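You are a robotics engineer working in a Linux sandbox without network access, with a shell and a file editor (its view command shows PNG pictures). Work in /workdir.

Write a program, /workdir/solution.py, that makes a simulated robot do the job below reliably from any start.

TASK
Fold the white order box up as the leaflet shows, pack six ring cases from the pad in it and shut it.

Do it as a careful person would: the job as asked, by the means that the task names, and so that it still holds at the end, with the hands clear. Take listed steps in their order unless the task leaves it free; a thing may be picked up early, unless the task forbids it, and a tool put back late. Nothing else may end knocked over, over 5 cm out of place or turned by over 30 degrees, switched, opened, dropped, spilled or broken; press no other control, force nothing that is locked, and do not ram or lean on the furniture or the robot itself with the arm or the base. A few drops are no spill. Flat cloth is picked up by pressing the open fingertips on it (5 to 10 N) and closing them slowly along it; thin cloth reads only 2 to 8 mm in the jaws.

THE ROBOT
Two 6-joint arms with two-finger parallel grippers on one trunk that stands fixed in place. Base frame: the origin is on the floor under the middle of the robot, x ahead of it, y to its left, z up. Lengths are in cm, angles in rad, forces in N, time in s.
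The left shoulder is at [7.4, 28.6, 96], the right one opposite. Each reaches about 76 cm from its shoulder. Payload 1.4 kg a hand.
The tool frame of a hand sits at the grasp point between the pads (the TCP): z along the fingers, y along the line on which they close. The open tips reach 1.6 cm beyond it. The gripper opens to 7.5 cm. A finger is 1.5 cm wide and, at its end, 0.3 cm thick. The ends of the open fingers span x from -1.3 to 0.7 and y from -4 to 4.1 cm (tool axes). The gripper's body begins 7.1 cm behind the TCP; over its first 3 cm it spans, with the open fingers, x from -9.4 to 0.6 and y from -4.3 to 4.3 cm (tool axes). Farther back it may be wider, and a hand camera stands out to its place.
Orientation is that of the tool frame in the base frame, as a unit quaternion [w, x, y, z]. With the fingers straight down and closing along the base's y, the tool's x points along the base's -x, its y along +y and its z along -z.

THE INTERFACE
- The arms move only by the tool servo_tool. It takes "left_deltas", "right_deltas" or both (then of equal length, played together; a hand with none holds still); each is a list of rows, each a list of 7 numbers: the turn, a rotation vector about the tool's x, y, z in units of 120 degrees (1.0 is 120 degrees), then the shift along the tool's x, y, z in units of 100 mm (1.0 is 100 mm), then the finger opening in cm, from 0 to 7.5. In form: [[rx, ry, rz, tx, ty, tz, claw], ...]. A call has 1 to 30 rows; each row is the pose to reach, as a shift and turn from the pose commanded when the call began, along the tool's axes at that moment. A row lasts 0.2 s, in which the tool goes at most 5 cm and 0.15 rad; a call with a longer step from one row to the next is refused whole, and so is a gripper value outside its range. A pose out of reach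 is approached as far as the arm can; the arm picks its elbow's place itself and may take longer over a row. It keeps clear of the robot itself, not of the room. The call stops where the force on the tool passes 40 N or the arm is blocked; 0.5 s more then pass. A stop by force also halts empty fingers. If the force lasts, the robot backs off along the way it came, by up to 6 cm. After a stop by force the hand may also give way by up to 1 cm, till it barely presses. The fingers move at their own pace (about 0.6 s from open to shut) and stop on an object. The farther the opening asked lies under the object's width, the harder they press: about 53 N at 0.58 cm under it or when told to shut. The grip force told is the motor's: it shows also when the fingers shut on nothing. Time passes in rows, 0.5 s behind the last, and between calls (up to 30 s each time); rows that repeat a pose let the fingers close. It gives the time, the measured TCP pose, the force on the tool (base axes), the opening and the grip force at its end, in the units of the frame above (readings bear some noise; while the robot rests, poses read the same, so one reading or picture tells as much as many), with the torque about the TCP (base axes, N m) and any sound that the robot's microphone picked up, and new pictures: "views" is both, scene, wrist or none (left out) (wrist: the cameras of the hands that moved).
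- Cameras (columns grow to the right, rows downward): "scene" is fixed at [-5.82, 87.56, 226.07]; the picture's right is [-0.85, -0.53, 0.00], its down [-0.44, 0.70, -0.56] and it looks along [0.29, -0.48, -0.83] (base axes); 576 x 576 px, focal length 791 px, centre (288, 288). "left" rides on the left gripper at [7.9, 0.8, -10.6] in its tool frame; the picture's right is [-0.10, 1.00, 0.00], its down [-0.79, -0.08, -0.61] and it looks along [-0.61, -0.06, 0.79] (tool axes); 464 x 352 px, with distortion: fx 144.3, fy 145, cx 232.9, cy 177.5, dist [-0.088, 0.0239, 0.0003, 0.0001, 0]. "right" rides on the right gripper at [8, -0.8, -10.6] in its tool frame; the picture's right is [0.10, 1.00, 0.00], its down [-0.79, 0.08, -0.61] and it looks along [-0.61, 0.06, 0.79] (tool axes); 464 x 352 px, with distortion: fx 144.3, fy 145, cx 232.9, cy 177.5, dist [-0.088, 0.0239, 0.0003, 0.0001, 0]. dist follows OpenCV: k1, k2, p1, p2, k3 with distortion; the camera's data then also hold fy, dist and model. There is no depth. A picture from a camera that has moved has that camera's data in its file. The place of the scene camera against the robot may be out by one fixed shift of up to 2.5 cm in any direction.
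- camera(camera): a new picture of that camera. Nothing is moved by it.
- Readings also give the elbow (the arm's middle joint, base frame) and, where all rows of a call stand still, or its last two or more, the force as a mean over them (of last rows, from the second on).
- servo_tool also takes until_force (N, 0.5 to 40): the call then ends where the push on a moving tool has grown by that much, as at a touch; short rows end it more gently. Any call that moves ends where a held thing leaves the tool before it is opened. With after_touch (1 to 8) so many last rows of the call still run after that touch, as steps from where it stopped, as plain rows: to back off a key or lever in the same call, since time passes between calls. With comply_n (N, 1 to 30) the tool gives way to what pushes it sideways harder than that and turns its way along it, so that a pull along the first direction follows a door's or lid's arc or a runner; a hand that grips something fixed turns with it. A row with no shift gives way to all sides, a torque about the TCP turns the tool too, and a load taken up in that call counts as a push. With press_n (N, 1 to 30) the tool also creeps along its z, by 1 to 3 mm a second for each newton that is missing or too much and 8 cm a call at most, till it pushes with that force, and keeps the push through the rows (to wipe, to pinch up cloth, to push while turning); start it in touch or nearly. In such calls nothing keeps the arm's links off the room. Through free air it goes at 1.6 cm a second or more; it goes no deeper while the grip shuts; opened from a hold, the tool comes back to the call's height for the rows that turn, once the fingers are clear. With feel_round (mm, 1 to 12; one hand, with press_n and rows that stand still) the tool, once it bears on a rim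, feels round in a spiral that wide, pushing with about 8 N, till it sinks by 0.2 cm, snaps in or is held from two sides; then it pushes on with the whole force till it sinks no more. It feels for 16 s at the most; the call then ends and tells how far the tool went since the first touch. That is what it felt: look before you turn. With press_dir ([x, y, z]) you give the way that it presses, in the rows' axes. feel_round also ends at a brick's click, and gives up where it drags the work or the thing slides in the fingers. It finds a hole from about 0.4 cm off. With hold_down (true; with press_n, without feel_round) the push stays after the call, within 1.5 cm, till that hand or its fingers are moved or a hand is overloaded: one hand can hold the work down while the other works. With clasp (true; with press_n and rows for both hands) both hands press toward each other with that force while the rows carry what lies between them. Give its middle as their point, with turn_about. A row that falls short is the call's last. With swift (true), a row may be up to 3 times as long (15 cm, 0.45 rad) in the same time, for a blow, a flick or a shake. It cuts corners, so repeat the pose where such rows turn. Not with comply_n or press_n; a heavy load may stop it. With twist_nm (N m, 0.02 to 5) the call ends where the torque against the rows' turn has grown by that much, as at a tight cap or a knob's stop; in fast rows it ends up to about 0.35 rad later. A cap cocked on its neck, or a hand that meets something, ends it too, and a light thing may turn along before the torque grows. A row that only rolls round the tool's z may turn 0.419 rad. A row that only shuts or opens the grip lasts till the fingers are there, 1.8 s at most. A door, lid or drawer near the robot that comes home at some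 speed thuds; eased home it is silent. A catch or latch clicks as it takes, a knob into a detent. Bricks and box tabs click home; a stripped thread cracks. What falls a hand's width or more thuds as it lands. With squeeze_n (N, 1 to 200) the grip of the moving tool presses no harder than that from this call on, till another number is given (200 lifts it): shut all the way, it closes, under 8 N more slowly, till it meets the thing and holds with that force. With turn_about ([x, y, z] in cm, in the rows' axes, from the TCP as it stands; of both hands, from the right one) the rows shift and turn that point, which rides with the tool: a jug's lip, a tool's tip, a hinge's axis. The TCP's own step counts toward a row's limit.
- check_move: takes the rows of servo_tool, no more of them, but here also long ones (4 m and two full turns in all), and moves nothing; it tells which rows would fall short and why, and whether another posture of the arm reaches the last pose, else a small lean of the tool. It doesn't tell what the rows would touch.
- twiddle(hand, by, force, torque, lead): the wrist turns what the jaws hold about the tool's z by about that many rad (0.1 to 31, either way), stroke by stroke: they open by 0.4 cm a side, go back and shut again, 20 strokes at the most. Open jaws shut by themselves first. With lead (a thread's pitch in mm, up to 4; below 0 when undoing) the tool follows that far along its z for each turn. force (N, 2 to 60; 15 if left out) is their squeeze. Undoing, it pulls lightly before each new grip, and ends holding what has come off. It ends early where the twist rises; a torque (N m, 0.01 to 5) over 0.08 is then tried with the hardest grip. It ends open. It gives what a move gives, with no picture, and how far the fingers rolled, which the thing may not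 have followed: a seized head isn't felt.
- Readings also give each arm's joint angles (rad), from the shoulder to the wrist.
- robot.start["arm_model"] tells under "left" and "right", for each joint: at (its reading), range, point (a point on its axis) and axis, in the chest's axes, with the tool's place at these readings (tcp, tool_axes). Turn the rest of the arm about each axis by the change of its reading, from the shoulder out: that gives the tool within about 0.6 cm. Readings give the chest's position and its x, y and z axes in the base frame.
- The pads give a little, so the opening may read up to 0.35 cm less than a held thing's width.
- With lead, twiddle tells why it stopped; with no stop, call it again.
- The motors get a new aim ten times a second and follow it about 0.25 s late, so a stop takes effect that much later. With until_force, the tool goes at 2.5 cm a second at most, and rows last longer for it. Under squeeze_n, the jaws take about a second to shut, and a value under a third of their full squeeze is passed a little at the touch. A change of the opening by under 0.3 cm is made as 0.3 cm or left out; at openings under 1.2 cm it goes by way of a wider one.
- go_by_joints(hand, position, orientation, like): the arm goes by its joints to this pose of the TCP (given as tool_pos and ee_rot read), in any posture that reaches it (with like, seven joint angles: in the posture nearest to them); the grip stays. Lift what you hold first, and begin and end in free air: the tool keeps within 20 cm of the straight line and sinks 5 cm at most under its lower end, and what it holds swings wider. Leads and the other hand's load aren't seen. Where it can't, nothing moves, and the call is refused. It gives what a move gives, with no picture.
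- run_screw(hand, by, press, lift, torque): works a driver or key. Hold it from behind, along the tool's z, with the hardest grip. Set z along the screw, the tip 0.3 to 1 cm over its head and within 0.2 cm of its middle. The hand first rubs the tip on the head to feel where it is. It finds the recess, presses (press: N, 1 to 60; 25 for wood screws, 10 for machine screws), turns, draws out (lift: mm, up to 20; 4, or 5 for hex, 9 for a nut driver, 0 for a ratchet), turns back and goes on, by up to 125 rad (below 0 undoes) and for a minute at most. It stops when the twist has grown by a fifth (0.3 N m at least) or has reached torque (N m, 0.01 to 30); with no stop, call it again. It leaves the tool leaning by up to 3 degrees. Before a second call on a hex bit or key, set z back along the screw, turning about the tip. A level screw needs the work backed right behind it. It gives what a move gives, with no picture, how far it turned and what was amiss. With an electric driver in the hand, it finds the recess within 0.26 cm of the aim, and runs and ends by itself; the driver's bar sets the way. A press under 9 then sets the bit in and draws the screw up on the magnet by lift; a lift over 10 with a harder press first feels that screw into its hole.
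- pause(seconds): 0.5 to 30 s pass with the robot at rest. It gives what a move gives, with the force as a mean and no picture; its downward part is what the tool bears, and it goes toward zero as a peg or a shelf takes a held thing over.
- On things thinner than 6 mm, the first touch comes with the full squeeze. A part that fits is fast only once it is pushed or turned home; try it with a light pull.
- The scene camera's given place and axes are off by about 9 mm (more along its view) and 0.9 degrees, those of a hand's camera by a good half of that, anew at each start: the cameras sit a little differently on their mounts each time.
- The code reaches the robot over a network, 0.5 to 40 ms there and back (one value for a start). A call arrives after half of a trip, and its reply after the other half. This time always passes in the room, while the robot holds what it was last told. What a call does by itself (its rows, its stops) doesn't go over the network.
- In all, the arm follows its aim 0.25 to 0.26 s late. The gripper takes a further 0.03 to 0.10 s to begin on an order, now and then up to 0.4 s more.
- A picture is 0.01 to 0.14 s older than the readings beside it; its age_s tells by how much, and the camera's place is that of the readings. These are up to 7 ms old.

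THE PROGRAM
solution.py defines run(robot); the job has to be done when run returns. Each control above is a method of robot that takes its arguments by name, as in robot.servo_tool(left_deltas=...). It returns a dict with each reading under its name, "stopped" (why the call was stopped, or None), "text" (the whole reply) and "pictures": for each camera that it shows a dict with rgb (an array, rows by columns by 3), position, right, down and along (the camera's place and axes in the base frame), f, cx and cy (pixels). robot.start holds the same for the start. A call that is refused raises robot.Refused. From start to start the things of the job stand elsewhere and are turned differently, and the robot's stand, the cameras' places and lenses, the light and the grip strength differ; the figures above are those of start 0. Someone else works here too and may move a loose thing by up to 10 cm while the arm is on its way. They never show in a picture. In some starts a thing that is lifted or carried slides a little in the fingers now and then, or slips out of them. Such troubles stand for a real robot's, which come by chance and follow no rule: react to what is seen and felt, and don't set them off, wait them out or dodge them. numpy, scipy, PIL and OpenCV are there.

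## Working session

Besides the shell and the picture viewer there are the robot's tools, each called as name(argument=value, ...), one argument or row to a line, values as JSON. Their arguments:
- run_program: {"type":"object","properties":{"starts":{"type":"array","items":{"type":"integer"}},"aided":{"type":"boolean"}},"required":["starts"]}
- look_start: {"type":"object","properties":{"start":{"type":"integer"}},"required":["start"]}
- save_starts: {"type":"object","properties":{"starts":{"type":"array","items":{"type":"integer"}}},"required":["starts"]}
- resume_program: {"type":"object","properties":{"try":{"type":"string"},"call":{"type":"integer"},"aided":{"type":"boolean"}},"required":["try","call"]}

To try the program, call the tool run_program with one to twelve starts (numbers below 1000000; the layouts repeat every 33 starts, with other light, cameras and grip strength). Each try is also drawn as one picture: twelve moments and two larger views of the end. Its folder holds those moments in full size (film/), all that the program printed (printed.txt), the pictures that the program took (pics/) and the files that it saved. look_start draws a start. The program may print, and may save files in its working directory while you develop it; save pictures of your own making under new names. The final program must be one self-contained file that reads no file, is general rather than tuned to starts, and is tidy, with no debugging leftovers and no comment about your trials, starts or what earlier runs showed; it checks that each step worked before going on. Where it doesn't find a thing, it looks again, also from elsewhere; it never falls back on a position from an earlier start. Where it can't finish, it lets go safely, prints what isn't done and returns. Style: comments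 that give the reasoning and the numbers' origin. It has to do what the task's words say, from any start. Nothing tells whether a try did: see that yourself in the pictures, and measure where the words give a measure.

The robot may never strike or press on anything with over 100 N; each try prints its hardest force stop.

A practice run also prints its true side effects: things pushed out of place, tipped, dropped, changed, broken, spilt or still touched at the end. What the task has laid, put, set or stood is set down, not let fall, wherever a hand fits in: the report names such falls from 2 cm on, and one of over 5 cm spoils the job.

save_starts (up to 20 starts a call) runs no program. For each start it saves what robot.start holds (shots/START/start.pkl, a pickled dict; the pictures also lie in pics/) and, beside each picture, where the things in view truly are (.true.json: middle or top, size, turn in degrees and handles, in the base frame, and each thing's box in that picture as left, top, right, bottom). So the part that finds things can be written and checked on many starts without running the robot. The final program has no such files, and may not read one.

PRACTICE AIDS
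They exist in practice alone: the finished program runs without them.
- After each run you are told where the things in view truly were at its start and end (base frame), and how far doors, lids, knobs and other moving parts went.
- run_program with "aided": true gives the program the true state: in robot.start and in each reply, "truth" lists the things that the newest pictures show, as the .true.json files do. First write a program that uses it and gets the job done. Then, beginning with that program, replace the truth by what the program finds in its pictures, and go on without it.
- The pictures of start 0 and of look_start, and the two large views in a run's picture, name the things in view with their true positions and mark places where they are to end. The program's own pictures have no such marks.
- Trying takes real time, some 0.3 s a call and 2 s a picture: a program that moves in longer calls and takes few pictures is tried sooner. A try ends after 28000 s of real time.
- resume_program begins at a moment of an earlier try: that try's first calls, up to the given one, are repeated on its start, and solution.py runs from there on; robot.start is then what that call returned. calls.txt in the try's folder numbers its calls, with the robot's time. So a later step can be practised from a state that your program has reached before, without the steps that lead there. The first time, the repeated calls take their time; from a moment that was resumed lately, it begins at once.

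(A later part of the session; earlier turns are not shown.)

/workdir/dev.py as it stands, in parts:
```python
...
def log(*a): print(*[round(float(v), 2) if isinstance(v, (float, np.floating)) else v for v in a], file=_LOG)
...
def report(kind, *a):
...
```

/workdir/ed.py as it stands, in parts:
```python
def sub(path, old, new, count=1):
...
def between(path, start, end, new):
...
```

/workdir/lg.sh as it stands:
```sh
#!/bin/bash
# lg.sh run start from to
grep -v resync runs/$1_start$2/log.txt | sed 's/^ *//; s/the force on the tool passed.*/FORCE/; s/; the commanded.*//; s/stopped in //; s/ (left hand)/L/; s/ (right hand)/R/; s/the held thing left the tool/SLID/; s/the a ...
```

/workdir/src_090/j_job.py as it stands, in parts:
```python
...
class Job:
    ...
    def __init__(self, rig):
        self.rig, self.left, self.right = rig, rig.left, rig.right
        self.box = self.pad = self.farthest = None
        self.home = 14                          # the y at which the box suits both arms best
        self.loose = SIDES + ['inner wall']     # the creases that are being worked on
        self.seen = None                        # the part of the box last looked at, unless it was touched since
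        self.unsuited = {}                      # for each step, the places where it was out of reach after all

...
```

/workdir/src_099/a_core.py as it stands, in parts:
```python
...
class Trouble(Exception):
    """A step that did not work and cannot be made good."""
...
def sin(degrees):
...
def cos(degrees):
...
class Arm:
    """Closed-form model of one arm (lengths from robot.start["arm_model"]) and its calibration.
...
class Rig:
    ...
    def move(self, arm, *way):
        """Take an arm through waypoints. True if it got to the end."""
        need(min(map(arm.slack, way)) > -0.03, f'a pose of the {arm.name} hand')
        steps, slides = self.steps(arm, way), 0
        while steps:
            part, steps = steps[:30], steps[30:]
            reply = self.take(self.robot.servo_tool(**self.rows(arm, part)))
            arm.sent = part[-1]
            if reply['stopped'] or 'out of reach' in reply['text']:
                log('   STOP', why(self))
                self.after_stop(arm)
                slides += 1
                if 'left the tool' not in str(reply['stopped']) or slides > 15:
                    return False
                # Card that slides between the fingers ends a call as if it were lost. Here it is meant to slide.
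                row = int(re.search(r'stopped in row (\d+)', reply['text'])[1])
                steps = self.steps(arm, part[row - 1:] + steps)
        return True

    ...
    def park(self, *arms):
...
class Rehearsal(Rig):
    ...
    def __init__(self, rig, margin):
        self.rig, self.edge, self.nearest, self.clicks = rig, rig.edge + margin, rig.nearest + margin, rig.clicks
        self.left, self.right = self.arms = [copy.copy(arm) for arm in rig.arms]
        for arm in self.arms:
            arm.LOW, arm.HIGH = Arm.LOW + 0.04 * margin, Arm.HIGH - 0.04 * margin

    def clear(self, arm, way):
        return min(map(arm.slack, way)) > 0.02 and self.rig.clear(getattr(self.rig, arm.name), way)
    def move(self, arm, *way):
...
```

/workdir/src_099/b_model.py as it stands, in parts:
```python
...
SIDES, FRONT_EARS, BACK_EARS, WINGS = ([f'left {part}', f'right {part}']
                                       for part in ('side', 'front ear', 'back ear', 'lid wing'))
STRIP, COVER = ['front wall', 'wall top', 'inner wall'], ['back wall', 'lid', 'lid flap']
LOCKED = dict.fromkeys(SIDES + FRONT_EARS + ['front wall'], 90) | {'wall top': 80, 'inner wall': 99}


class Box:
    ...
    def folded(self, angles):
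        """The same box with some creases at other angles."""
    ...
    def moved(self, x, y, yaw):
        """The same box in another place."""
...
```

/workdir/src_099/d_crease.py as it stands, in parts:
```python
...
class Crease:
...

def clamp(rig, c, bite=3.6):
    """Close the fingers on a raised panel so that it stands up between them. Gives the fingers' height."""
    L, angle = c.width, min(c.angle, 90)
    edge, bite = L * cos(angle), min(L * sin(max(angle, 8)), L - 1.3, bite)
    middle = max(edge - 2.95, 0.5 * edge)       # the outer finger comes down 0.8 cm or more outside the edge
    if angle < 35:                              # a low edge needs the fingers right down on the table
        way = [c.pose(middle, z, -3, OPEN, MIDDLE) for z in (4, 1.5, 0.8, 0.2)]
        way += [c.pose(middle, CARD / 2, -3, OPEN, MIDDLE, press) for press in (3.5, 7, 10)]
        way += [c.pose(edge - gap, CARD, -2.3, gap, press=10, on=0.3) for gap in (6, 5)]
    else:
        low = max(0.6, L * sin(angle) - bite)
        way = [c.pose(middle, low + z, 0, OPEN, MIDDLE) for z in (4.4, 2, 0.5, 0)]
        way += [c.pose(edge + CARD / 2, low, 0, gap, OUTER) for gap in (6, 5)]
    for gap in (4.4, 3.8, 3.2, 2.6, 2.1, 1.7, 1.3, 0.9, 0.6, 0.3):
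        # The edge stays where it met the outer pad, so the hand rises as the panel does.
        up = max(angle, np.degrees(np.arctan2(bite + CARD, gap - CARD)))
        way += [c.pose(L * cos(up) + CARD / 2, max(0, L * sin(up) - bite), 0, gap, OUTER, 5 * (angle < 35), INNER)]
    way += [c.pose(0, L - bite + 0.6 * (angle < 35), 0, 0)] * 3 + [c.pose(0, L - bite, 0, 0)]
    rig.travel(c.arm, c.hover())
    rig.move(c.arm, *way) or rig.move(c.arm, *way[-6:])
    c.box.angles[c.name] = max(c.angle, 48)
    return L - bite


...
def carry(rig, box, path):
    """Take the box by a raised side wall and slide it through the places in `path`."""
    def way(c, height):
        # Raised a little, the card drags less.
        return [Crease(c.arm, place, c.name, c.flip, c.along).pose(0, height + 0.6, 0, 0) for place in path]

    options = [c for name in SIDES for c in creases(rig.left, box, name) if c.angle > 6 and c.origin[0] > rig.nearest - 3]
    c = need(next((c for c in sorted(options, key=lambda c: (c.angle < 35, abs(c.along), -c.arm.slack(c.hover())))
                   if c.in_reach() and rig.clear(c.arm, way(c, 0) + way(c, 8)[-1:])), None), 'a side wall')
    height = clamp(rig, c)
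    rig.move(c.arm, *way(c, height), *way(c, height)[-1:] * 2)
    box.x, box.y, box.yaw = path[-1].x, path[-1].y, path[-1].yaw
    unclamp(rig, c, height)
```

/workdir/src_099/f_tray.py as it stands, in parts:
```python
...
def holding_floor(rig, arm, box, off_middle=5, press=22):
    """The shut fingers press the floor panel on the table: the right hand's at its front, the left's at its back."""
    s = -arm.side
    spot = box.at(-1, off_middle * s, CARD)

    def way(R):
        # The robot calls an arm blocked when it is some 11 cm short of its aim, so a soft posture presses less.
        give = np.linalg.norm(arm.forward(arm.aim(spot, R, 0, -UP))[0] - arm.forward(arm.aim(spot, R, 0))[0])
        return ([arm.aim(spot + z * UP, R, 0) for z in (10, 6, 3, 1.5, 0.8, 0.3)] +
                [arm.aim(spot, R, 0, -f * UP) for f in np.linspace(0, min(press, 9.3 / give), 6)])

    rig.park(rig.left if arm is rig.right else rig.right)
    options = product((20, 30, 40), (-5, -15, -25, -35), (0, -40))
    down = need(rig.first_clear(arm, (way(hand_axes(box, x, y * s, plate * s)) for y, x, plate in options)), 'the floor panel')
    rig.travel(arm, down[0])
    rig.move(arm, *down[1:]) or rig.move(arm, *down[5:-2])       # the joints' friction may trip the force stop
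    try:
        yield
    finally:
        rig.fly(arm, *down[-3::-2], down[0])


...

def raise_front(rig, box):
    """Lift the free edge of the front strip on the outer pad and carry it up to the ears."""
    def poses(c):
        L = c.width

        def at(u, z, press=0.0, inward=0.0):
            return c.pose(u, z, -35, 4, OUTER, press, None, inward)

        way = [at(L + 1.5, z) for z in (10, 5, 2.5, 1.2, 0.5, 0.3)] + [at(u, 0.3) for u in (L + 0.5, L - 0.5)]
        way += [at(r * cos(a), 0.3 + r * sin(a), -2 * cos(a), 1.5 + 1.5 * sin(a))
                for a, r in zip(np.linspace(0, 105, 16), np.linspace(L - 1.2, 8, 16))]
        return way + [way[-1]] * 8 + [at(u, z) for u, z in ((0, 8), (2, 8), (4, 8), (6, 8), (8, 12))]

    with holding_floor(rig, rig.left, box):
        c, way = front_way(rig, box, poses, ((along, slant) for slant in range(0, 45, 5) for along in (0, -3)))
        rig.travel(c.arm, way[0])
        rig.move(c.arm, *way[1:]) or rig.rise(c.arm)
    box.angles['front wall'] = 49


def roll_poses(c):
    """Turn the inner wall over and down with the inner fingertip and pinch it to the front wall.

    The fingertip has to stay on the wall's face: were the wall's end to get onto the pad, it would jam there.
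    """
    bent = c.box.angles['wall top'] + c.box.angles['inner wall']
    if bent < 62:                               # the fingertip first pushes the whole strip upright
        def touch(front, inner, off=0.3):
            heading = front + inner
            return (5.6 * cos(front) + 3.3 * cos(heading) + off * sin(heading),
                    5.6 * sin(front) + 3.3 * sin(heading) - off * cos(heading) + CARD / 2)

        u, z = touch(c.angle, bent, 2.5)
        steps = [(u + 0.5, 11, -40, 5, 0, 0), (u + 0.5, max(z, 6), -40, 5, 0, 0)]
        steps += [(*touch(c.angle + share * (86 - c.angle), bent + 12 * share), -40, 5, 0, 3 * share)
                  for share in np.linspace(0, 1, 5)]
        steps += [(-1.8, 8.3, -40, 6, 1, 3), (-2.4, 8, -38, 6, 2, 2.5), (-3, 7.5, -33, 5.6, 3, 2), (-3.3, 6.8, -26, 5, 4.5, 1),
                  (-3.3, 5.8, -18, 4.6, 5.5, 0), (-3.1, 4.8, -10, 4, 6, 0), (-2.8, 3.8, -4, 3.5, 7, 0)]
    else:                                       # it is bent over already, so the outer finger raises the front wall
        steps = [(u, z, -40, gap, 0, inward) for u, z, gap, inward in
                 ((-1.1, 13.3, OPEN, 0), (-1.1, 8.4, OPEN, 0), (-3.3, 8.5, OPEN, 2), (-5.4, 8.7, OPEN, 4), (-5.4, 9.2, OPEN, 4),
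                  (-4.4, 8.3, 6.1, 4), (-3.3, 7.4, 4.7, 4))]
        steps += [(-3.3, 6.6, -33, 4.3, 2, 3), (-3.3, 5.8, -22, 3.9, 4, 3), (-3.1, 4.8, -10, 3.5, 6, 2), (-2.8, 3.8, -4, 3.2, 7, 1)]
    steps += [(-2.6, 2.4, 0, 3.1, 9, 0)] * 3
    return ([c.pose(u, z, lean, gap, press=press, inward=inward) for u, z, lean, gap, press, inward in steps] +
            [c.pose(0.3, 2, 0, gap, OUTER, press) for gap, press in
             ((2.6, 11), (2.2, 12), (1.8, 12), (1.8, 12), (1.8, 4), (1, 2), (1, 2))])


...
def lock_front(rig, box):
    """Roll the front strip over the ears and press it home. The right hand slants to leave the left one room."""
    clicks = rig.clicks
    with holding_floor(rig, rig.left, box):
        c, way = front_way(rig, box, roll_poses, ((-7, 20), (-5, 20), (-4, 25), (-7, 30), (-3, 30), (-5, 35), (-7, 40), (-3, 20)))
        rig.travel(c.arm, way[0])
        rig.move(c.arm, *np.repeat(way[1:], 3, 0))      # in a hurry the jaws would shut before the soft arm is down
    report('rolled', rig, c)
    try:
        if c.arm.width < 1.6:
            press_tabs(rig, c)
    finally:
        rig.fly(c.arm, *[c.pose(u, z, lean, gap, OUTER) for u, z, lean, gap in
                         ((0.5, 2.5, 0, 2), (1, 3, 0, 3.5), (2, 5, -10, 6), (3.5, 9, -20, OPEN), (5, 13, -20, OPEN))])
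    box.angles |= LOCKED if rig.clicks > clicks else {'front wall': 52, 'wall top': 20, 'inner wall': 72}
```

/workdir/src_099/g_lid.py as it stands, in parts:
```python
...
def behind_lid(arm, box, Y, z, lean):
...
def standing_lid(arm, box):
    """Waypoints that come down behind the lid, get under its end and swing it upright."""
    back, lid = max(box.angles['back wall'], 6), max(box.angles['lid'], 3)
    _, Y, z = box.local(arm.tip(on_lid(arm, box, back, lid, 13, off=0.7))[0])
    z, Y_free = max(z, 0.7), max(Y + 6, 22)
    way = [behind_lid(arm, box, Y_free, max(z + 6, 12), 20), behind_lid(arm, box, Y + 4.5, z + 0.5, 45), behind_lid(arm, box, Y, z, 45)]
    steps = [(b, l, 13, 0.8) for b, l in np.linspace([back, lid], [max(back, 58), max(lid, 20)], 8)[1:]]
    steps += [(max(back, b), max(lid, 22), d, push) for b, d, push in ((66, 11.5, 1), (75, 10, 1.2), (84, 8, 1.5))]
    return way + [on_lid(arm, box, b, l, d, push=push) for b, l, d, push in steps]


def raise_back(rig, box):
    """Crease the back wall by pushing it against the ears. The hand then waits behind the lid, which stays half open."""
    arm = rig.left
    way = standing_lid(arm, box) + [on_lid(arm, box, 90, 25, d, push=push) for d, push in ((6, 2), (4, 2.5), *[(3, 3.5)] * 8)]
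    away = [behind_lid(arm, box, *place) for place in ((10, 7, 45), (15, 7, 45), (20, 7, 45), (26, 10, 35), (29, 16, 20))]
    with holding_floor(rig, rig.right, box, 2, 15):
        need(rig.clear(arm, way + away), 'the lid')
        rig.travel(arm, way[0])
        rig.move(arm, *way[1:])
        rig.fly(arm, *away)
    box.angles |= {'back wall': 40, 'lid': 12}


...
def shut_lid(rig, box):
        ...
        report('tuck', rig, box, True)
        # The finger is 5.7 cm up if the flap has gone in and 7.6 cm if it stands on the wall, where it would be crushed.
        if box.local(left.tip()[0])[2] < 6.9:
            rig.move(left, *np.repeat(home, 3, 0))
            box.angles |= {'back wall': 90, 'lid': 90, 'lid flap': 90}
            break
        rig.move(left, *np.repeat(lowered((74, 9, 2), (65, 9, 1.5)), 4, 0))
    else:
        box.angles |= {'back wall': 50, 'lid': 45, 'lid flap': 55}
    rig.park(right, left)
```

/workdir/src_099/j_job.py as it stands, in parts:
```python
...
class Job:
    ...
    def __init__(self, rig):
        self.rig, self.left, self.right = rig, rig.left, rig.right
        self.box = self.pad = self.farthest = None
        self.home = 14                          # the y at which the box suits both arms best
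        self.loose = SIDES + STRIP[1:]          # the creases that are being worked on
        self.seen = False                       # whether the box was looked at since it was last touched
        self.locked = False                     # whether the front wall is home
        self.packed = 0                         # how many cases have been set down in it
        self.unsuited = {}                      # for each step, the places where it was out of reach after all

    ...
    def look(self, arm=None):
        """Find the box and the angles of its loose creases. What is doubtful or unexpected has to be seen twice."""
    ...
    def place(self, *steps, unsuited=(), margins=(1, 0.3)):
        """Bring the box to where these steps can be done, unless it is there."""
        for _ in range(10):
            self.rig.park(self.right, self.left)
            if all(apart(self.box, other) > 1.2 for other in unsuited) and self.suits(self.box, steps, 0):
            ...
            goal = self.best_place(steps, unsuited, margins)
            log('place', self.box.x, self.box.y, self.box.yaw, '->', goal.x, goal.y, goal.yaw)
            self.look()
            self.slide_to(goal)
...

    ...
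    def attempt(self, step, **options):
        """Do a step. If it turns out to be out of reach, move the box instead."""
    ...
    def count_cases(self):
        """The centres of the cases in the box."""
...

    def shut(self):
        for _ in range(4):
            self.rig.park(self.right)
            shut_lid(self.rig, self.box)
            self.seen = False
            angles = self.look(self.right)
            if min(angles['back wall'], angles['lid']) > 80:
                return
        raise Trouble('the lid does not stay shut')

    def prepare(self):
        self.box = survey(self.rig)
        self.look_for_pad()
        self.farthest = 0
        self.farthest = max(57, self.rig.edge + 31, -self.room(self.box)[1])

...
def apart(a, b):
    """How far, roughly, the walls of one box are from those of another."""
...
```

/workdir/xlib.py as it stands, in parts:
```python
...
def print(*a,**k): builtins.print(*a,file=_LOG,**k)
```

```bash
cd /workdir && cat src/c_vis.py src/c_wfind.py
```

```text
# -------------------------------------------------------------------------------------------- seeing

class View:
    """A picture with its camera; a hand camera's pose follows the arm's calibration."""

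    def __init__(self, picture, arm=None):
        self.data, self.arm = picture, arm
        self.rgb = np.asarray(picture['rgb'])
        u, _, v = np.linalg.svd(np.column_stack([picture['right'], picture['down'], picture['along']]))
        self.R, self.p, self.nudge = u @ v, np.array(picture['position'], float), np.zeros(6)
        if arm:
            p, R = arm.reading
            self.q = arm.q
            self.on_tool = R.T @ self.R, R.T @ (self.p - p)
            self.settle()

    def settle(self):
        self.R, self.p = self.placed(self.arm.offsets, self.arm.shift, self.arm.mount)

    def placed(self, offsets, shift, mount):
        p, R, _ = self.arm.forward(self.q + offsets)
        return R @ turn(mount[:3]) @ self.on_tool[0], p + shift + R @ (self.on_tool[1] + mount[3:])

    def pixels(self, local):
        """Pixel coordinates of points given in the camera's axes."""
        depth = np.maximum(local[..., 2], 1e-3)
        x, y = local[..., 0] / depth, local[..., 1] / depth
        if 'dist' in self.data:
            k1, k2, p1, p2, _ = self.data['dist']
            r2 = np.minimum(x * x + y * y, 9)
            s = 1 + k1 * r2 + k2 * r2 * r2
            x, y = x * s + 2 * p1 * x * y + p2 * (r2 + 2 * x * x), y * s + p1 * (r2 + 2 * y * y) + 2 * p2 * x * y
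        d = self.data                           # the given centre counts from a pixel's corner
        return np.stack([d['f'] * x + d['cx'], d.get('fy', d['f']) * y + d['cy']], -1) - 0.5

    def project(self, points):
        return self.pixels((points - self.p) @ self.R)

    def on_table(self):
        """For each pixel of a hand's camera, the x and y at which its ray meets the table's plane."""
        d, (height, width) = self.data, self.rgb.shape[:2]
        lens = np.array([[d['f'], 0, d['cx']], [0, d['fy'], d['cy']], [0, 0, 1]])
        xy = cv2.undistortPoints(np.mgrid[2.0:width:4, 2.0:height:4].T.reshape(-1, 1, 2), lens, np.array(d['dist']))
        rays = cv2.resize(np.insert(xy.reshape(height // 4, -1, 2), 2, 1, 2), (width, height)) @ self.R.T
        return np.moveaxis(self.p + rays * (self.p[2] - TABLE) / np.maximum(-rays[..., 2:], 1e-3), 2, 0)[:2]


def sample(image, uv):
    uv = uv.astype(np.float32)
    return cv2.remap(image, uv[..., 0], uv[..., 1], cv2.INTER_LINEAR, borderMode=cv2.BORDER_REPLICATE)


def flat_outline(step=0.5):
    """Points on the flat blank's rim, with their outward normals."""
    points, normals = [], []
    for *_, outline in PANELS.values():
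        for a, b in zip(outline, np.roll(outline, -1, 0)):
            n = int(np.linalg.norm(b - a) / step)
            if n:
                normal = unit([b[1] - a[1], a[0] - b[0]])
                p = a + (b - a) * ((np.arange(n) + 0.5) / n)[:, None]
                free = ~np.any([within(other, p + gap * normal)
                                for *_, other in PANELS.values() for gap in (0.1, 0.6, 1.2)], 0)
                points += [[*xy, CARD] for xy in p[free]]
                normals += [[*normal, 0]] * free.sum()
    return np.array(points), np.array(normals)


RIM, RIM_NORMALS = flat_outline()


def fit_flat(view, box, spans=(16, 12, 8, 6, 4, 3, 2, 2)):
    """The camera's pose in box axes, from the flat blank's rim; None if the rim doesn't fit."""
    Rc, pc = box.axes.T @ view.R, box.local(view.p)
    grey = cv2.GaussianBlur(view.rgb.astype(np.float32)[:, :, [0, 2]].mean(2), (0, 0), 0.7)
    white = np.percentile(grey, 90)
    for span in spans:
        def seen(points, x=np.zeros(6)):
            return view.pixels((points - pc - x[3:]) @ Rc @ turn(x[:3]))

        uv = seen(RIM)
        along = seen(RIM + 0.05 * np.cross(RIM_NORMALS, UP)) - uv
        normal = np.c_[along[:, 1], -along[:, 0]] / (np.linalg.norm(along, axis=1)[:, None] + 1e-9)
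        normal *= np.sign(((seen(RIM + 0.05 * RIM_NORMALS) - uv) * normal).sum(1))[:, None]
        s = np.arange(-span - 1.5, span + 1.6, 0.25)
        profile = sample(grey, uv[:, None] + normal[:, None] * s[None, :, None])
        drop = profile[:, :-4] - profile[:, 4:]
        k, i = np.argmax(drop[:, 4:-4], 1) + 4, np.arange(len(uv))
        a, b, c = drop[i, k - 1], drop[i, k], drop[i, k + 1]
        found = uv + normal * (s[2:-2][k] + 0.25 * np.clip(0.5 * (a - c) / (a - 2 * b + c - 1e-6), -1, 1))[:, None]
        good = ((((RIM - pc) @ Rc)[:, 2] > 2) & (uv > 3).all(1) & (uv < np.array(grey.shape[::-1]) - 4).all(1)
                & (b > 0.04 * white) & (profile.min(1) > 0.3 * white))
        if good.sum() < 40:
            return None

        def misfit(x):
            return ((seen(RIM[good], x) - found[good]) * normal[good]).sum(1)

        x = np.zeros(6)
        for round_ in range(5):
            r = misfit(x)
            J = np.column_stack([(misfit(x + e * 1e-4) - r) / 1e-4 for e in np.eye(6)])
            weight = 1 / (1 + (r / max(0.4, span / 4 / (1 + round_))) ** 2)
            x -= np.linalg.solve(J.T @ (J * weight[:, None]) + np.diag([100] * 3 + [0.1] * 3), J.T @ (weight * r))
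        error = np.median(abs(misfit(x)))
        Rc, pc = Rc @ turn(x[:3]), pc + x[3:]
    return (Rc, pc) if error < 0.25 and good.sum() > 90 else None


def calibrate(rig, box, sightings, touches):
    """Fit both arms' errors and the blank's place. Gives each sighting's misfit and the worst other one, where 1 is usual.

    sightings: (view, camera pose in box axes); touches: (arm, joint angles with the fingers' ends on the blank).
    """
    home = np.array([0, 0.3, 1.6, 1.24, np.pi / 2, 0])        # fingers down in front of the shoulder
    spread = np.r_[np.radians([0.5, 0.4, 1, 4, 2, 3]), [np.inf] * 3, np.radians([0.4] * 3), [0.5] * 3]

    def misfit(x):
        guess, r = Box(*x[30:]), []
        for view, (Rc, pc) in sightings:
            own = x[:15] if view.arm is rig.left else x[15:30]
            R, p = view.placed(own[:6], own[6:9], own[9:])
            r += [turn_of(R @ (guess.axes @ Rc).T) / np.radians(0.25), (p - guess.at(*pc)) / 0.1]
        for arm, q in touches:
            own = x[:15] if arm is rig.left else x[15:30]
            p, R, _ = arm.forward(q + own[:6])
            lowest = (p + own[6:9] + R @ TIP)[2] - 0.7 * abs(R[2, 0])      # the fingers' ends are 1.4 cm wide
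            r += [[(lowest - TABLE - CARD) / (0.03 + 0.2 * abs(R[2, 0]))]]
        for arm, own in zip(rig.arms, (x[:15], x[15:30])):
            # The readings are within some millimetres at the fingers, however far the hand is turned.
            r += [own / spread, (arm.forward(home + own[:6])[0] + own[6:9] - arm.forward(home)[0]) / 0.4]
        return np.concatenate(r)

    x = np.concatenate([np.r_[arm.offsets, arm.shift, arm.mount] for arm in rig.arms] + [[box.x, box.y, box.yaw]])
    fit = least_squares(misfit, x, loss='soft_l1', f_scale=1.5, x_scale='jac', max_nfev=40)
    for arm, own in zip(rig.arms, (fit.x[:15], fit.x[15:30])):
        arm.offsets, arm.shift, arm.mount = own[:6], own[6:9], own[9:]
    box.x, box.y, box.yaw = fit.x[30:]
    misfits = abs(fit.fun)
    return misfits[:6 * len(sightings)].reshape(-1, 6).max(1), misfits[6 * len(sightings):].max()


# ---------------------------------------------------------------------------------- finding things

CELL = 0.5
GRID = np.dstack(np.meshgrid(np.arange(5, 85, CELL), np.arange(-55, 75, CELL), indexing='ij'))
CASE, CASE_HEIGHT, PAD = 4.0, 2.6, 0.6          # a ring case's width and height, and the pad's thickness


def from_above(view, image, height=0.0):
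    """An image that belongs to a view, laid out on GRID at a height over the table, and which cells it shows."""
    points = np.dstack([GRID, np.full(GRID.shape[:2], TABLE + height)])
    uv, sight = view.project(points), points - view.p
    shows = ((uv > 1).all(2) & (uv < np.array(image.shape[1::-1]) - 2).all(2) &
             (sight @ view.R[:, 2] > 0.4 * np.linalg.norm(sight, axis=2)))
    return sample(image, uv), shows


def find_blank(view, near=None):
    """The flat blank, which is lighter than what is round it, and the share of its rim that the picture shows."""
    grey, shows = from_above(view, cv2.GaussianBlur(view.rgb.mean(2, dtype=np.float32), (0, 0), 0.7), CARD)
    fall = -np.dstack(np.gradient(cv2.GaussianBlur(np.log(grey + 10), (0, 0), 1.3))) * shows[..., None]
    fall = (fall / np.hypot(np.linalg.norm(fall, axis=2, keepdims=True), 0.02)).astype(np.float32)
    half, fits = int(35 / CELL), []
    for yaw in near.yaw + np.arange(-10, 11, 2.5) if near else np.arange(-90, 270, 2.5):
        i, j = (np.round(RIM @ yawed(yaw).T / CELL).astype(int)[:, :2] + half).T
        rim = np.zeros((2 * half + 1, 2 * half + 1, 2), np.float32)
        np.add.at(rim, (i, j), (RIM_NORMALS @ yawed(yaw).T)[:, :2] / len(RIM))
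        score = sum(cv2.filter2D(fall[..., k], -1, rim[..., k], borderType=cv2.BORDER_CONSTANT) for k in (0, 1))
        if near:
            score[np.linalg.norm(GRID - [near.x, near.y], axis=2) > 9] = 0
        fits += [(Box(*GRID.reshape(-1, 2)[score.argmax()], yaw), score.max())]
    return max(fits, key=lambda fit: fit[1])


def tints(view):
    """How green (floor, pad) and how blue (ring cases) each pixel is, from 0 to 1, free of the camera's colour cast."""
    rgb = cv2.GaussianBlur(view.rgb.astype(np.float32), (0, 0), 0.6)
    light = rgb.min(2)
    white = np.median(rgb[light >= np.percentile(light, 75)], 0)          # table and card
    red, green, blue = np.moveaxis(np.log(rgb / white + 0.06), 2, 0)
    return np.clip((green - red - 0.1) / 0.15, 0, 1), np.clip((blue - green - 0.1) / 0.25, 0, 1)


def table_edge(views):
    """The x of the table's near edge, which runs along y: the green floor shows on the robot's side of it."""
    maps = [from_above(view, tints(view)[0]) for view in views]
    count = np.sum([shows for _, shows in maps], (0, 2))
    green = np.sum([green * shows for green, shows in maps], (0, 2)) / np.maximum(count, 1)
    xs = GRID[:, 0, 0]
    steps = (green[:-2] - green[2:]) * (count[:-2] > 100) * (xs[:-2] < 40)
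    return xs[steps.argmax() + 1] if steps.max() > 0.1 else xs[np.argmax(count > 100)]


def find_pad(views, edge):
    """The outline of the pad, which is the largest green patch on the table; None if there is none."""
    maps = [from_above(view, green * (1 - blue), PAD) for view in views for green, blue in [tints(view)]]
    green = sum(green * shows for green, shows in maps) / np.maximum(1, sum(shows for _, shows in maps))
    green = cv2.morphologyEx(((green > 0.5) & (GRID[..., 0] > edge + 3)).astype(np.uint8), cv2.MORPH_OPEN, np.ones((2, 2)))
    _, labels = cv2.connectedComponents(cv2.dilate(green, np.ones((5, 5))))
    sizes = np.bincount(labels[green > 0], minlength=1)
    if sizes.max() * CELL ** 2 > 80:
        return cv2.boxPoints(cv2.minAreaRect(GRID[(labels == sizes.argmax()) & (green > 0)].astype(np.float32)))


def case_rim(view, centre, yaw, grown):
    """Pixels round the outline of a ring case that is larger by `grown` on each side, from those of its centre."""
    corners = np.array([*product((-1, 1), repeat=3)]) * (np.array([CASE, CASE, CASE_HEIGHT]) / 2 + grown)
    hull = cv2.convexHull((view.project(centre + corners @ yawed(yaw).T) - view.project(centre)).astype(np.float32))[:, 0]
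    ring = np.r_[hull, hull[:1]]
    way = np.r_[0, np.cumsum(np.linalg.norm(np.diff(ring, axis=0), axis=1))]
    return np.column_stack([np.interp(np.linspace(0, way[-1], 60), way, side) for side in ring.T])


def fit_case(view, blue, centre):
    """Centre and yaw of the ring case near `centre`, and how well it is blue within its outline and not outside."""
    yaw = 0.0
    for reach, swing, margin in ((1.5, 45, 0.5), (0.4, 12, 0.25), (0.12, 4, 0.2)):
        centres = centre + [(x, y, 0) for x, y in product(np.linspace(-reach, reach, 9), repeat=2)]
        uv, yaws = view.project(centres)[:, None], yaw + np.linspace(-swing, swing, 9)
        scores = np.array([(sample(blue, uv + case_rim(view, centre, a, -margin)) -
                            sample(blue, uv + case_rim(view, centre, a, margin))).mean(1) for a in yaws])
        i, j = np.unravel_index(scores.argmax(), scores.shape)
        centre, yaw = centres[j], yaws[i]
    return centre, yaw, scores.max()


def find_cases(view, height=PAD):
    """Centre, yaw and score of each ring case in view, taking them to stand at this height over the table."""
    blue = cv2.morphologyEx(tints(view)[1], cv2.MORPH_CLOSE, np.ones((3, 3)))     # they carry a white print
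    plan, shows = from_above(view, blue, height + CASE_HEIGHT / 2)
    filled, cases = cv2.blur(plan * shows, (9, 9)), []
    while filled.max() > 0.5:
        spot = GRID.reshape(-1, 2)[filled.argmax()]
        centre, yaw, score = fit_case(view, blue, np.r_[spot, TABLE + height + CASE_HEIGHT / 2])
        filled[np.linalg.norm(GRID - spot, axis=2) < 3.5] = 0
        if score > 0.4 and all(np.linalg.norm(centre - other) > 3.5 for other, *_ in cases):
            cases.append((centre, yaw, score))
    return cases
```

```bash
cd /workdir && python3 - <<'EOF'
import json,glob
f=sorted(glob.glob('shots/32/pics/*scene*.true.json')+glob.glob('shots/32/*scene*.true.json'))[0]
d=json.load(open(f)); d=d if isinstance(d,list) else list(d.values())[0]
print([t['name'] for t in d if not t['name'].startswith('white order box ')])
EOF
cat runs/098_start98/printed.txt | head; ls runs/098_start98
```

```text
Setback in raising the back wall: the box could not be put in a place to work at.
Setback in raising the back wall: the box could not be put in a place to work at.
Setback in raising the back wall: the box could not be put in a place to work at.
Not done: raising the back wall, packing, shutting the lid.
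calls.txt
film
film.png
kept.pkl
log.txt
pics
printed.txt
solution.py
states.pklTraceback (most recent call last):
  File "<stdin>", line 4, in <module>
TypeError: 'float' object is not iterable
```

View /workdir/runs/098_start98/film.png

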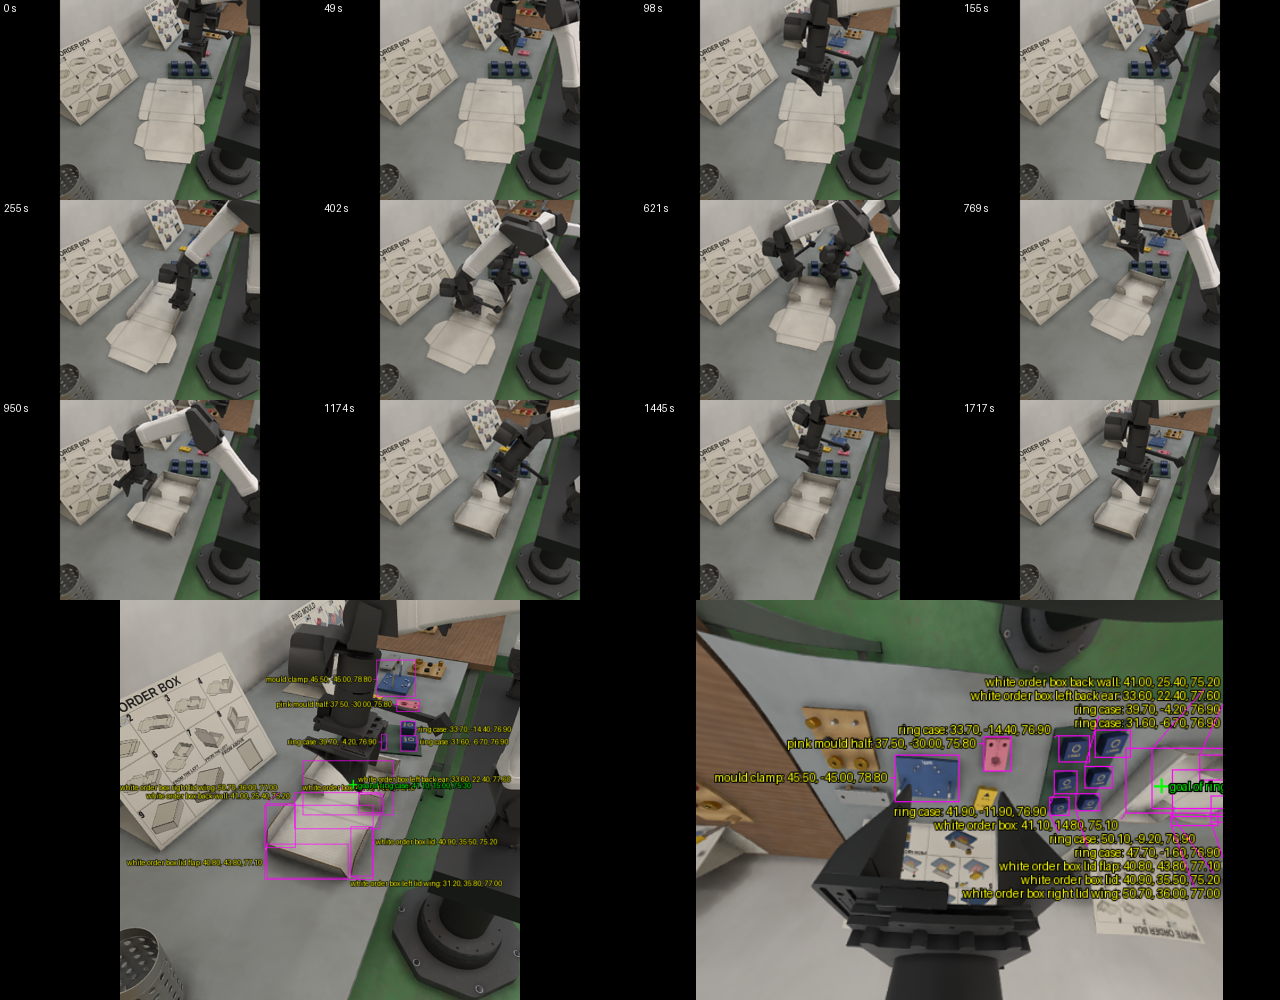

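```bash
cd /workdir && ./lg.sh 098 98 4 29 130 | sed 's/lfe=.*//'; ./lg.sh 098 98 66 102 130 | sed 's/lbe=[^ ]* rbe=[^ ]*//'; echo; ./lg.sh 098 91 4 50 130 | sed 's/lfe=.*//; s/wt=.*//' | sed '/DONE raising/q'
```

```text
place 39.86 22.7 18.11 -> 41.0 27.77 0
#112/110s see 0.69/344 at 40.0 22.3 18 err 0.1 -0.2 0.3 ls=-1 rs=1? wt=2 iw=3(0)
#112/110s carry
#114/113s lift right side
#128/132s see 0.68/341 at 39.6 22.2 18 err 0.1 -0.1 0.9 ls=-2 rs=1? wt=0 iw=6(0)
place 39.65 22.15 17.87 -> 41.0 27.74 0
#133/136s carry
#133/136s lift right side
#146/155s see 0.72/328 at 39.4 22.0 18 err 0.2 -0.2 0.6 ls=-2 rs=20? wt=2 iw=4(-0)
place 39.41 22.0 17.62 -> 41.0 27.74 0
#151/159s carry
#164/182s see 0.70/450 at 41.9 27.8 0 err 0.1 0.1 1.0 ls=1 rs=53(48) wt=2 iw=-0?
#170/184s overbend right side
STOP row 16L: SLID
STOP row 30L: BLOCKED
pressed 54 (0, 0, 1) [-1.5  2.6 59.8] w 1.0 f 3 true 127 mv [0.7 0.1]
#187/222s see 0.70/463 at 41.6 28.0 -1 err 0.1 0.2 0.4 ls=0 rs=86 wt=1? iw=1? rfe=-7? rbe=-9?
#187/222s lift left side
#200/243s see 0.69/502 at 42.4 27.9 -0 err 0.1 -0.1 0.6 ls=18? rs=85 wt=3(0) iw=-1 rfe=-6(-9) rbe=-5? 
#202/246s overbend left side
pressed 42 (0, 0, 1) [-3.9  0.6 43.6] w 1.4 f 14 true 141 mv [0.9 0.1]
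#218/278s see 0.72/591 at 42.9 27.9 -0 err 0.2 0.0 0.8 ls=81 rs=83? wt=3? iw=-2? rfe=-5? rbe=-1? 
#221/281s overbend left side
pressed 41 (0, 0, 1) [-3.6  0.8 43.2] w 1.4 f 14 true 142 mv [0.4 0.1]
#237/312s see 0.63/586 at 42.8 28.2 -0 err -0.3 0.2 0.5 ls=87(84) rs=81? wt=5? iw=-2? rfe=-7? rbe=-5? 
DONE raising the sides #237/312s
place 41.59 16.9 9.26 -> 39.5 16.04 -8
#457/658s see 0.62/589 at 41.5 17.1 9 err -0.1 -0.0 -0.1  llw=5? rlw=1? lf=1?
#457/658s carry
#470/680s see 0.63/544 at 39.4 16.1 -7 err 0.1 0.1 0.6  llw=6(0) rlw=1? lf=3(0)
#478/683s lift lid flap
#491/699s see 0.63/543 at 39.4 15.3 -8 err 0.1 0.0 0.4  llw=3? rlw=1? lf=2?
#491/699s lift lid flap
#504/716s see 0.61/534 at 39.3 14.7 -8 err 0.1 0.1 0.5  llw=5? rlw=1? lf=3?
#504/716s lift lid flap
#517/733s see 0.63/530 at 39.3 14.1 -7 err 0.1 -0.0 0.7  llw=4? rlw=1? lf=2?
#517/733s lift lid flap
#531/752s see 0.63/560 at 39.2 13.5 -7 err 0.0 -0.1 0.2  llw=4? rlw=0? lf=0?
#531/752s lift lid flap
#544/772s see 0.62/596 at 39.4 12.9 -6 err 0.2 -0.0 0.6  llw=2 rlw=-0? lf=1?
#544/772s lift lid flap
#558/790s see 0.63/623 at 39.3 12.4 -7 err 0.1 -0.1 0.4  llw=1? rlw=-1? lf=21?
#558/790s stand lid flap
#569/807s see 0.62/522 at 39.3 12.8 -6 err 0.0 -0.0 -0.1  llw=3 rlw=-0? lf=44?
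#569/807s bend_flap
STOP row 16L: SLID
pressed 40 (3.5, 0, 1) [-1.5  1.6 39.2] w 0.2 f 4 true 128 mv [-0.2 -0.5]
#588/834s see 0.61/624 at 39.2 12.2 -6 err 0.2 -0.1 0.7  llw=2? rlw=0? lf=71?
#588/834s roll_onto left lid wing
#601/856s see 0.62/646 at 39.1 11.5 -6 err 0.1 -0.0 0.0  llw=26? rlw=1? lf=72?
#601/856s roll_onto right lid wing
#614/880s see 0.59/636 at 39.0 11.0 -6 err 0.1 0.0 -0.1  llw=26? rlw=21? lf=72?
place 38.98 11.01 -6.14 -> 41.0 14.68 0
#617/884s carry
#631/907s see 0.61/655 at 41.1 14.4 -0 err 0.2 0.2 0.9  llw=26 rlw=23? lf=71
#634/910s overbend left lid wing
pressed 46 (-2, -12, -1) [-3.5  0.2 46.5] w 0.9 f 14 true 158 mv [ 0.7 -0.1]
#649/941s see 0.61/684 at 41.4 14.4 0 err 0.1 0.0 0.2  llw=90? rlw=22? lf=71?
#652/947s overbend right lid wing
STOP row 30L: BLOCKED
pressed 54 (0, 0, 1) [-2.4  1.8 57.9] w 0.8 f 2 true 136 mv [0.1 0.1]
#668/980s see 0.52/697 at 41.6 14.6 1 err 0.2 0.0 0.0  llw=90 rlw=89 lf=71
DONE creasing the lid #668/980s

place 41.4 8.19 12.52 -> 41.0 14 0
#122/118s see 0.69/376 at 41.7 8.1 13 err 0.5 0.1 -0.3 ls=1 rs=1? 
#122/118s carry
#124/121s lift right side
#138/140s see 0.70/308 at 41.5 7.8 13 err 0.4 -0.1 -0.4 ls=2 rs=6? 
place 41.54 7.78 12.63 -> 41.0 14 0
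#143/144s carry
#143/144s lift right side
#157/163s see 0.70/327 at 41.3 7.7 12 err 0.5 -0.2 0.3 ls=1 rs=23? 
place 41.3 7.74 12.33 -> 41.0 14 0
#162/167s carry
#175/187s see 0.71/341 at 41.7 14.1 0 err 0.5 0.0 0.1 ls=0 rs=52? 
#181/190s overbend right side
STOP row 16L: SLID
STOP row 30L: BLOCKED
pressed 54 (5, 0, -1) [-2.2  2.7 59.3] w 1.0 f 3 true 127 mv [-0.2 -0.2]
STOP left hand out of reach, approached as far as the arm can: row 1 (row 1: the arm can't take that pose from this posture; short
#198/229s see 0.71/356 at 43.1 13.7 1 err 0.5 -0.1 -0.5 ls=-0 rs=77? 
#201/233s overbend right side
STOP row 30L: BLOCKED
pressed 54 (5, 0, -1) [-2.3  2.4 58.6] w 1.0 f 3 true 128 mv [-0.6  0.2]
STOP left hand out of reach, approached as far as the arm can: row 1 (row 1: the arm can't take that pose from this posture; short
#218/266s see 0.70/357 at 44.2 13.8 -2 err 0.6 -0.1 -0.9 ls=-0 rs=76? 
#221/270s overbend right side
STOP row 30L: BLOCKED
pressed 54 (0, 0, -1) [-2.6  2.1 57.9] w 1.0 f 3 true 130 mv [-1.   0.4]
STOP left hand out of reach, approached as far as the arm can: row 1 (row 1: the arm can't take that pose from this posture; short
#237/302s see 0.71/360 at 45.6 13.8 -2 err 0.6 -0.0 -0.2 ls=-0 rs=76? 
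place 45.57 13.78 -2.16 -> 41.0 14 0
#240/306s carry
#254/328s see 0.67/334 at 41.4 14.3 0 err 0.5 -0.1 -0.8 ls=-1 rs=85 
#257/332s overbend right side
STOP row 30L: BLOCKED
pressed 54 (5, 0, -1) [-2.4  2.5 58.7] w 1.0 f 3 true 127 mv [-0.7  0.2]
STOP left hand out of reach, approached as far as the arm can: row 1 (row 1: the arm can't take that pose from this posture; short
#273/364s see 0.67/347 at 42.7 14.3 0 err 0.5 0.1 0.0 ls=-0 rs=31? 
#283/372s see 0.70/368 at 42.8 14.4 0 err 0.6 0.2 0.2 ls=1 rs=78 
#286/377s overbend right side
STOP row 30L: BLOCKED
pressed 54 (5, 0, -1) [-2.2  2.2 58.4] w 1.0 f 3 true 130 mv [-0.7 -0.2]
#302/410s see 0.69/345 at 42.5 13.9 1 err 0.5 -0.0 -0.5 ls=-0 rs=87? 
#302/410s lift left side
#317/436s see 0.68/351 at 42.8 13.7 0 err 0.5 -0.1 0.1 ls=19 rs=87? 
#320/440s overbend left side
pressed 46 (-5, -12, 1) [-3.9  0.8 45.9] w 1.2 f 20 true 146 mv [ 0.5 -0.3]
#335/471s see 0.62/529 at 42.9 14.0 0 err 0.1 0.1 -1.0 ls=87(84) rs=85 
DONE raising the sides #335/471s
```

```bash
cd /workdir && cat > t89.py <<'EOF'
import glob,re,sys,math,collections
S={'left side':'ls','right side':'rs','inner wall':'iw','lid flap':'lf'}
rows=collections.defaultdict(list)
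for f in sorted(sum([glob.glob('runs/%s_start*/log.txt'%r) for r in sys.argv[1:]],[])):
    L=[l.strip() for l in open(f) if 'resync' not in l]
    last=None; pend=None
    for l in L:
        m=re.search(r's lift (.*)',l)
        if m: pend=[m[1],last,False]
        elif l.startswith('STOP') and pend: pend[2]=True
        elif ' see ' in l:
            a=re.search(r'at (\S+) (\S+) (\S+)',l); p=[float(v) for v in a.groups()]
            if pend and pend[1]:
                n,q,stop=pend
                def ang(k):
                    g=re.search(r'\b'+k+r'=(-?\d+)\??(?:\((-?\d+)\))?',l); return int(g[2] or g[1]) if g else 0
                v=ang(S[n])+(ang('wt') if n=='inner wall' else 0)
                dx,dy=p[0]-q[0],p[1]-q[1]; c,s=math.cos(math.radians(q[2])),math.sin(math.radians(q[2]))
                rows[n].append((v,f[5:16].replace('_start',':').split('/')[0],q,round(dx*c+dy*s,1),round(-dx*s+dy*c,1),stop))
            pend=None; last=p
for n,R in rows.items():
    ok=[r for r in R if r[0]>9]
    print(n,len(ok),'of',len(R),'ok angle',sorted(r[0] for r in ok)[::4],'move ok',round(sum(r[3] for r in ok)/len(ok),1),round(sum(r[4] for r in ok)/len(ok),1))
    print('   ',' | '.join('%s %d@%.0f,%.0f,%.0f mv %.1f %.1f%s'%(r[1],r[0],*r[2],r[3],r[4],' STOP'*r[5]) for r in R if r[0]<=9))
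EOF
python3 t89.py 096 098
```

```text
left side 22 of 27 ok angle [10, 13, 15, 17, 19, 19] move ok 0.5 0.0
    096:66 4@52,15,22 mv 0.5 0.1 | 096:69 6@54,19,19 mv 0.5 -0.1 | 096:83 1@45,15,127 mv -0.8 -0.0 | 098:11 -1@44,14,66 mv -0.2 1.8 | 098:67 0@44,18,-11 mv 0.2 0.1
right side 24 of 33 ok angle [11, 19, 20, 21, 22, 23] move ok -0.0 -0.0
    096:66 2@52,14,12 mv 0.1 -0.0 | 096:66 9@44,14,1 mv 0.4 -0.0 | 096:72 6@41,26,9 mv -0.5 0.1 | 096:91 2@40,14,2 mv -0.0 -0.2 STOP | 096:91 2@40,14,2 mv -0.5 0.0 | 096:91 5@40,14,1 mv 0.0 0.1 | 098:91 6@42,8,13 mv -0.3 -0.2 | 098:95 1@45,28,18 mv -0.2 -0.0 | 098:98 1@40,22,18 mv -0.4 0.0
inner wall 23 of 34 ok angle [15, 17, 18, 19, 20, 22] move ok 0.1 0.4
    096:76 2@44,26,24 mv -0.0 0.4 STOP | 096:80 6@43,29,11 mv -0.4 0.5 | 096:83 -1@45,14,73 mv -0.0 -0.2 | 096:91 3@40,14,1 mv 0.1 0.4 STOP | 096:95 3@45,28,17 mv 0.0 0.4 | 096:95 5@45,28,17 mv 0.0 0.4 STOP | 098:66 3@48,16,30 mv 0.1 0.1 | 098:66 1@44,14,1 mv -0.1 0.9 STOP | 098:67 4@43,22,1 mv -0.3 0.4 STOP | 098:69 2@41,14,-7 mv 0.0 0.6 STOP | 098:91 -2@43,14,0 mv 0.5 0.3
lid flap 22 of 33 ok angle [18, 21, 21, 22, 22, 25] move ok 0.0 -0.4
    096:72 2@36,14,-15 mv 0.1 -0.7 STOP | 096:72 1@36,14,-15 mv 0.1 -0.6 | 096:72 1@36,13,-14 mv 0.2 -0.7 | 096:80 2@41,18,-7 mv -0.0 -0.7 | 098:91 4@43,14,0 mv 0.0 -0.6 STOP | 098:95 3@42,16,-16 mv 0.1 -0.6 | 098:98 2@39,16,-7 mv 0.1 -0.8 | 098:98 3@39,15,-8 mv -0.0 -0.6 | 098:98 2@39,15,-8 mv 0.1 -0.6 | 098:98 0@39,14,-7 mv -0.0 -0.6 | 098:98 1@39,14,-7 mv 0.3 -0.6
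```

```bash
cd /workdir
cat > e1.py <<'EOF'
from ed import sub, between
sub('a_core.py', """            arm.sent = part[-1]
            if reply['stopped'] or 'out of reach' in reply['text']:""", """            arm.sent = part[-1]
            # A wrist that was pressed past its range falls short in the first row alone, which does no harm.
            if reply['stopped'] or re.search(r'out of reach(?![^\\n(]*row 1 \\()', reply['text']):""")
sub('a_core.py', """            arm.LOW, arm.HIGH = Arm.LOW + 0.04 * margin, Arm.HIGH - 0.04 * margin
""", """            arm.LOW, arm.HIGH = Arm.LOW + 0.04 * margin, Arm.HIGH - 0.04 * margin
            arm.LOW[2] += 0.16 * margin         # near full stretch a centimetre takes this much of the elbow's range
""")
sub('f_tray.py', """        L = c.width

        def at(u, z, press=0.0, inward=0.0):""", """        L = c.width
        deeper = np.clip(0.08 * (bent_of(box) - 20), 0, 2.2)      # the more the strip is bent, the nearer is its edge

        def at(u, z, press=0.0, inward=0.0):""")
sub('f_tray.py', "np.linspace(L - 1.2, 8, 16))]", "np.linspace(L - 1.2 - deeper, 8 - deeper / 2, 16))]")
sub('f_tray.py', "zip(np.linspace(0, 105, 16), ", "zip(np.linspace(0, 105 + 4 * deeper, 16), ")
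sub('f_tray.py', """def raise_front(rig, box):""", '''def bent_of(box):
    """The angle between the front wall and the inner wall. The strip between them is too narrow to tell its own."""
    return box.angles['wall top'] + box.angles['inner wall']


def raise_front(rig, box):''')
sub('f_tray.py', "bent = c.box.angles['wall top'] + c.box.angles['inner wall']", "bent = bent_of(c.box)")
sub('f_tray.py', "((-7, 20), (-5, 20), (-4, 25), (-7, 30), (-3, 30), (-5, 35), (-7, 40), (-3, 20))", "((-7, 20), (-5, 20), (-4, 25), (-3, 30), (-3, 20))")
sub('f_tray.py', "    rig.move(arm, *down[1:])\n    report('rolled', rig, c)", "    rig.move(arm, *down[1:], *down[-1:] * 5)\n    report('rolled', rig, c)")
sub('g_lid.py', "behind_lid(arm, box, Y + 4.5, z + 0.5, 45)", "behind_lid(arm, box, Y + 4.5, z + 0.5, 45 if z < 4 else 37)")
sub('g_lid.py', "box.angles |= {'back wall': 40, 'lid': 12}", "box.angles |= {'back wall': 37, 'lid': 3}")
sub('d_crease.py', "    height = clamp(rig, c)\n    rig.move(c.arm, *way(c, height)", "    height = clamp(rig, c, 1.7 if box.angles['back wall'] > 20 else 3.6)      # with the lid up it may hold cases\n    rig.move(c.arm, *way(c, height)")
sub('d_crease.py', "def clamp(rig, c, bite=3.6):", "def clamp(rig, c, bite):")
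sub('j_job.py', "self.loose = SIDES + STRIP[1:]          # the", "self.loose = SIDES + ['inner wall']     # the")
sub('j_job.py', """            log('place', self.box.x, self.box.y, self.box.yaw, '->', goal.x, goal.y, goal.yaw)
""", """            if apart(self.box, goal) < 1.2:     # a slide has ended beside this goal, so aim as far beyond it
                goal = goal.moved(2 * goal.x - self.box.x, 2 * goal.y - self.box.y, 2 * goal.yaw - self.box.yaw)
            log('place', self.box.x, self.box.y, self.box.yaw, '->', goal.x, goal.y, goal.yaw)
""")
between('j_job.py', "    def shut(self):", "    def prepare(self):", '''    def shut(self):
        for _ in range(5):
            self.rig.park(self.right)
            if not self.attempt(shut_lid):
                continue
            if self.count_cases():              # from the front, a lid that has sprung open can pass for a shut one
                if self.box.angles['lid'] > 60:
                    self.box, self.seen = self.box.folded(SPRUNG_OPEN), False
                    self.look(self.right)
            elif self.box.angles['back wall'] + self.box.angles['lid'] > 172:       # 163 with the flap on the wall
                return
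        raise Trouble('the lid does not stay shut')

''')
sub('g_lid.py', "box.angles |= {'back wall': 50, 'lid': 45, 'lid flap': 55}", "box.angles |= SPRUNG_OPEN")
sub('b_model.py', "'inner wall': 99}\n", "'inner wall': 99}\nSPRUNG_OPEN = {'back wall': 48, 'lid': 46, 'lid flap': 58}\n")
EOF
cat ed.py; python3 e1.py && ./mk.sh exp40.py && cat exp44.py
```

```text
def sub(path, old, new, count=1):
    path='/workdir/src/'+path if '/' not in path and path!='dev.py' else path
    s=open(path).read()
    assert s.count(old)>=1, (path, old[:60])
    assert count!=1 or s.count(old)==1, ('many', path, old[:60])
    open(path,'w').write(s.replace(old,new))
def between(path, start, end, new):
    path='/workdir/src/'+path
    s=open(path).read(); i=s.index(start); j=s.index(end,i) if end else len(s)
    open(path,'w').write(s[:i]+new+s[j:])


def traced(self, arm, *way):
    if isinstance(self, Rehearsal) or sys._getframe(1).f_code.co_name not in ('overbend', 'lean_over'): return _move(self, arm, *way)
    box = DEV['job'].box
    for i in range(0, min(len(way), 18), 2 if len(way) == 8 else 3):
        ok = _move(self, arm, *way[i:i + (2 if len(way) == 8 else 3)]); T = TRUE['box']
        def uzl(q):
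            tip, R = arm.tip(q); X, Y, z = box.local(tip); return '%.1f %.1f %.0f' % (X + SIDE_X, z, np.degrees(np.arctan2(-R[:, 2] @ box.axes[:, 0], -R[2, 2])))
        log('   cmd', uzl(arm.sent), '| is', uzl(arm.q), '| dq', np.degrees(arm.q - arm.sent[:6]).round(1)[1:5], 'q3 %.2f' % arm.q[3], 'F', arm.force.round(), 'w %.1f' % arm.width, 'ls %.0f' % T.angles['left side'], 'mv', box.local(T.at(0, 0))[:2].round(1), 'tilt %.0f' % TRUE.get('tilt', 0))
        extra = [l for l in self.reply['text'].split('\n') if not any(w in l for w in ('left_', 'right_', 'chest', 't: '))]
        if extra: log('      TEXT', ' | '.join(extra)[:200])
        if not ok: return False
    return True
Rig.move = traced


def run(robot):
    job = Job(Rig(Spy(robot)))
    job.prepare()
    log('offsets', np.degrees(job.left.offsets).round(1))
    job.place_for_folding(SIDES)
    job.start_panel('left side', 15)
    job.place_for_folding(['left side'])
    job.attempt(overbend, name='left side')
    job.look()
```

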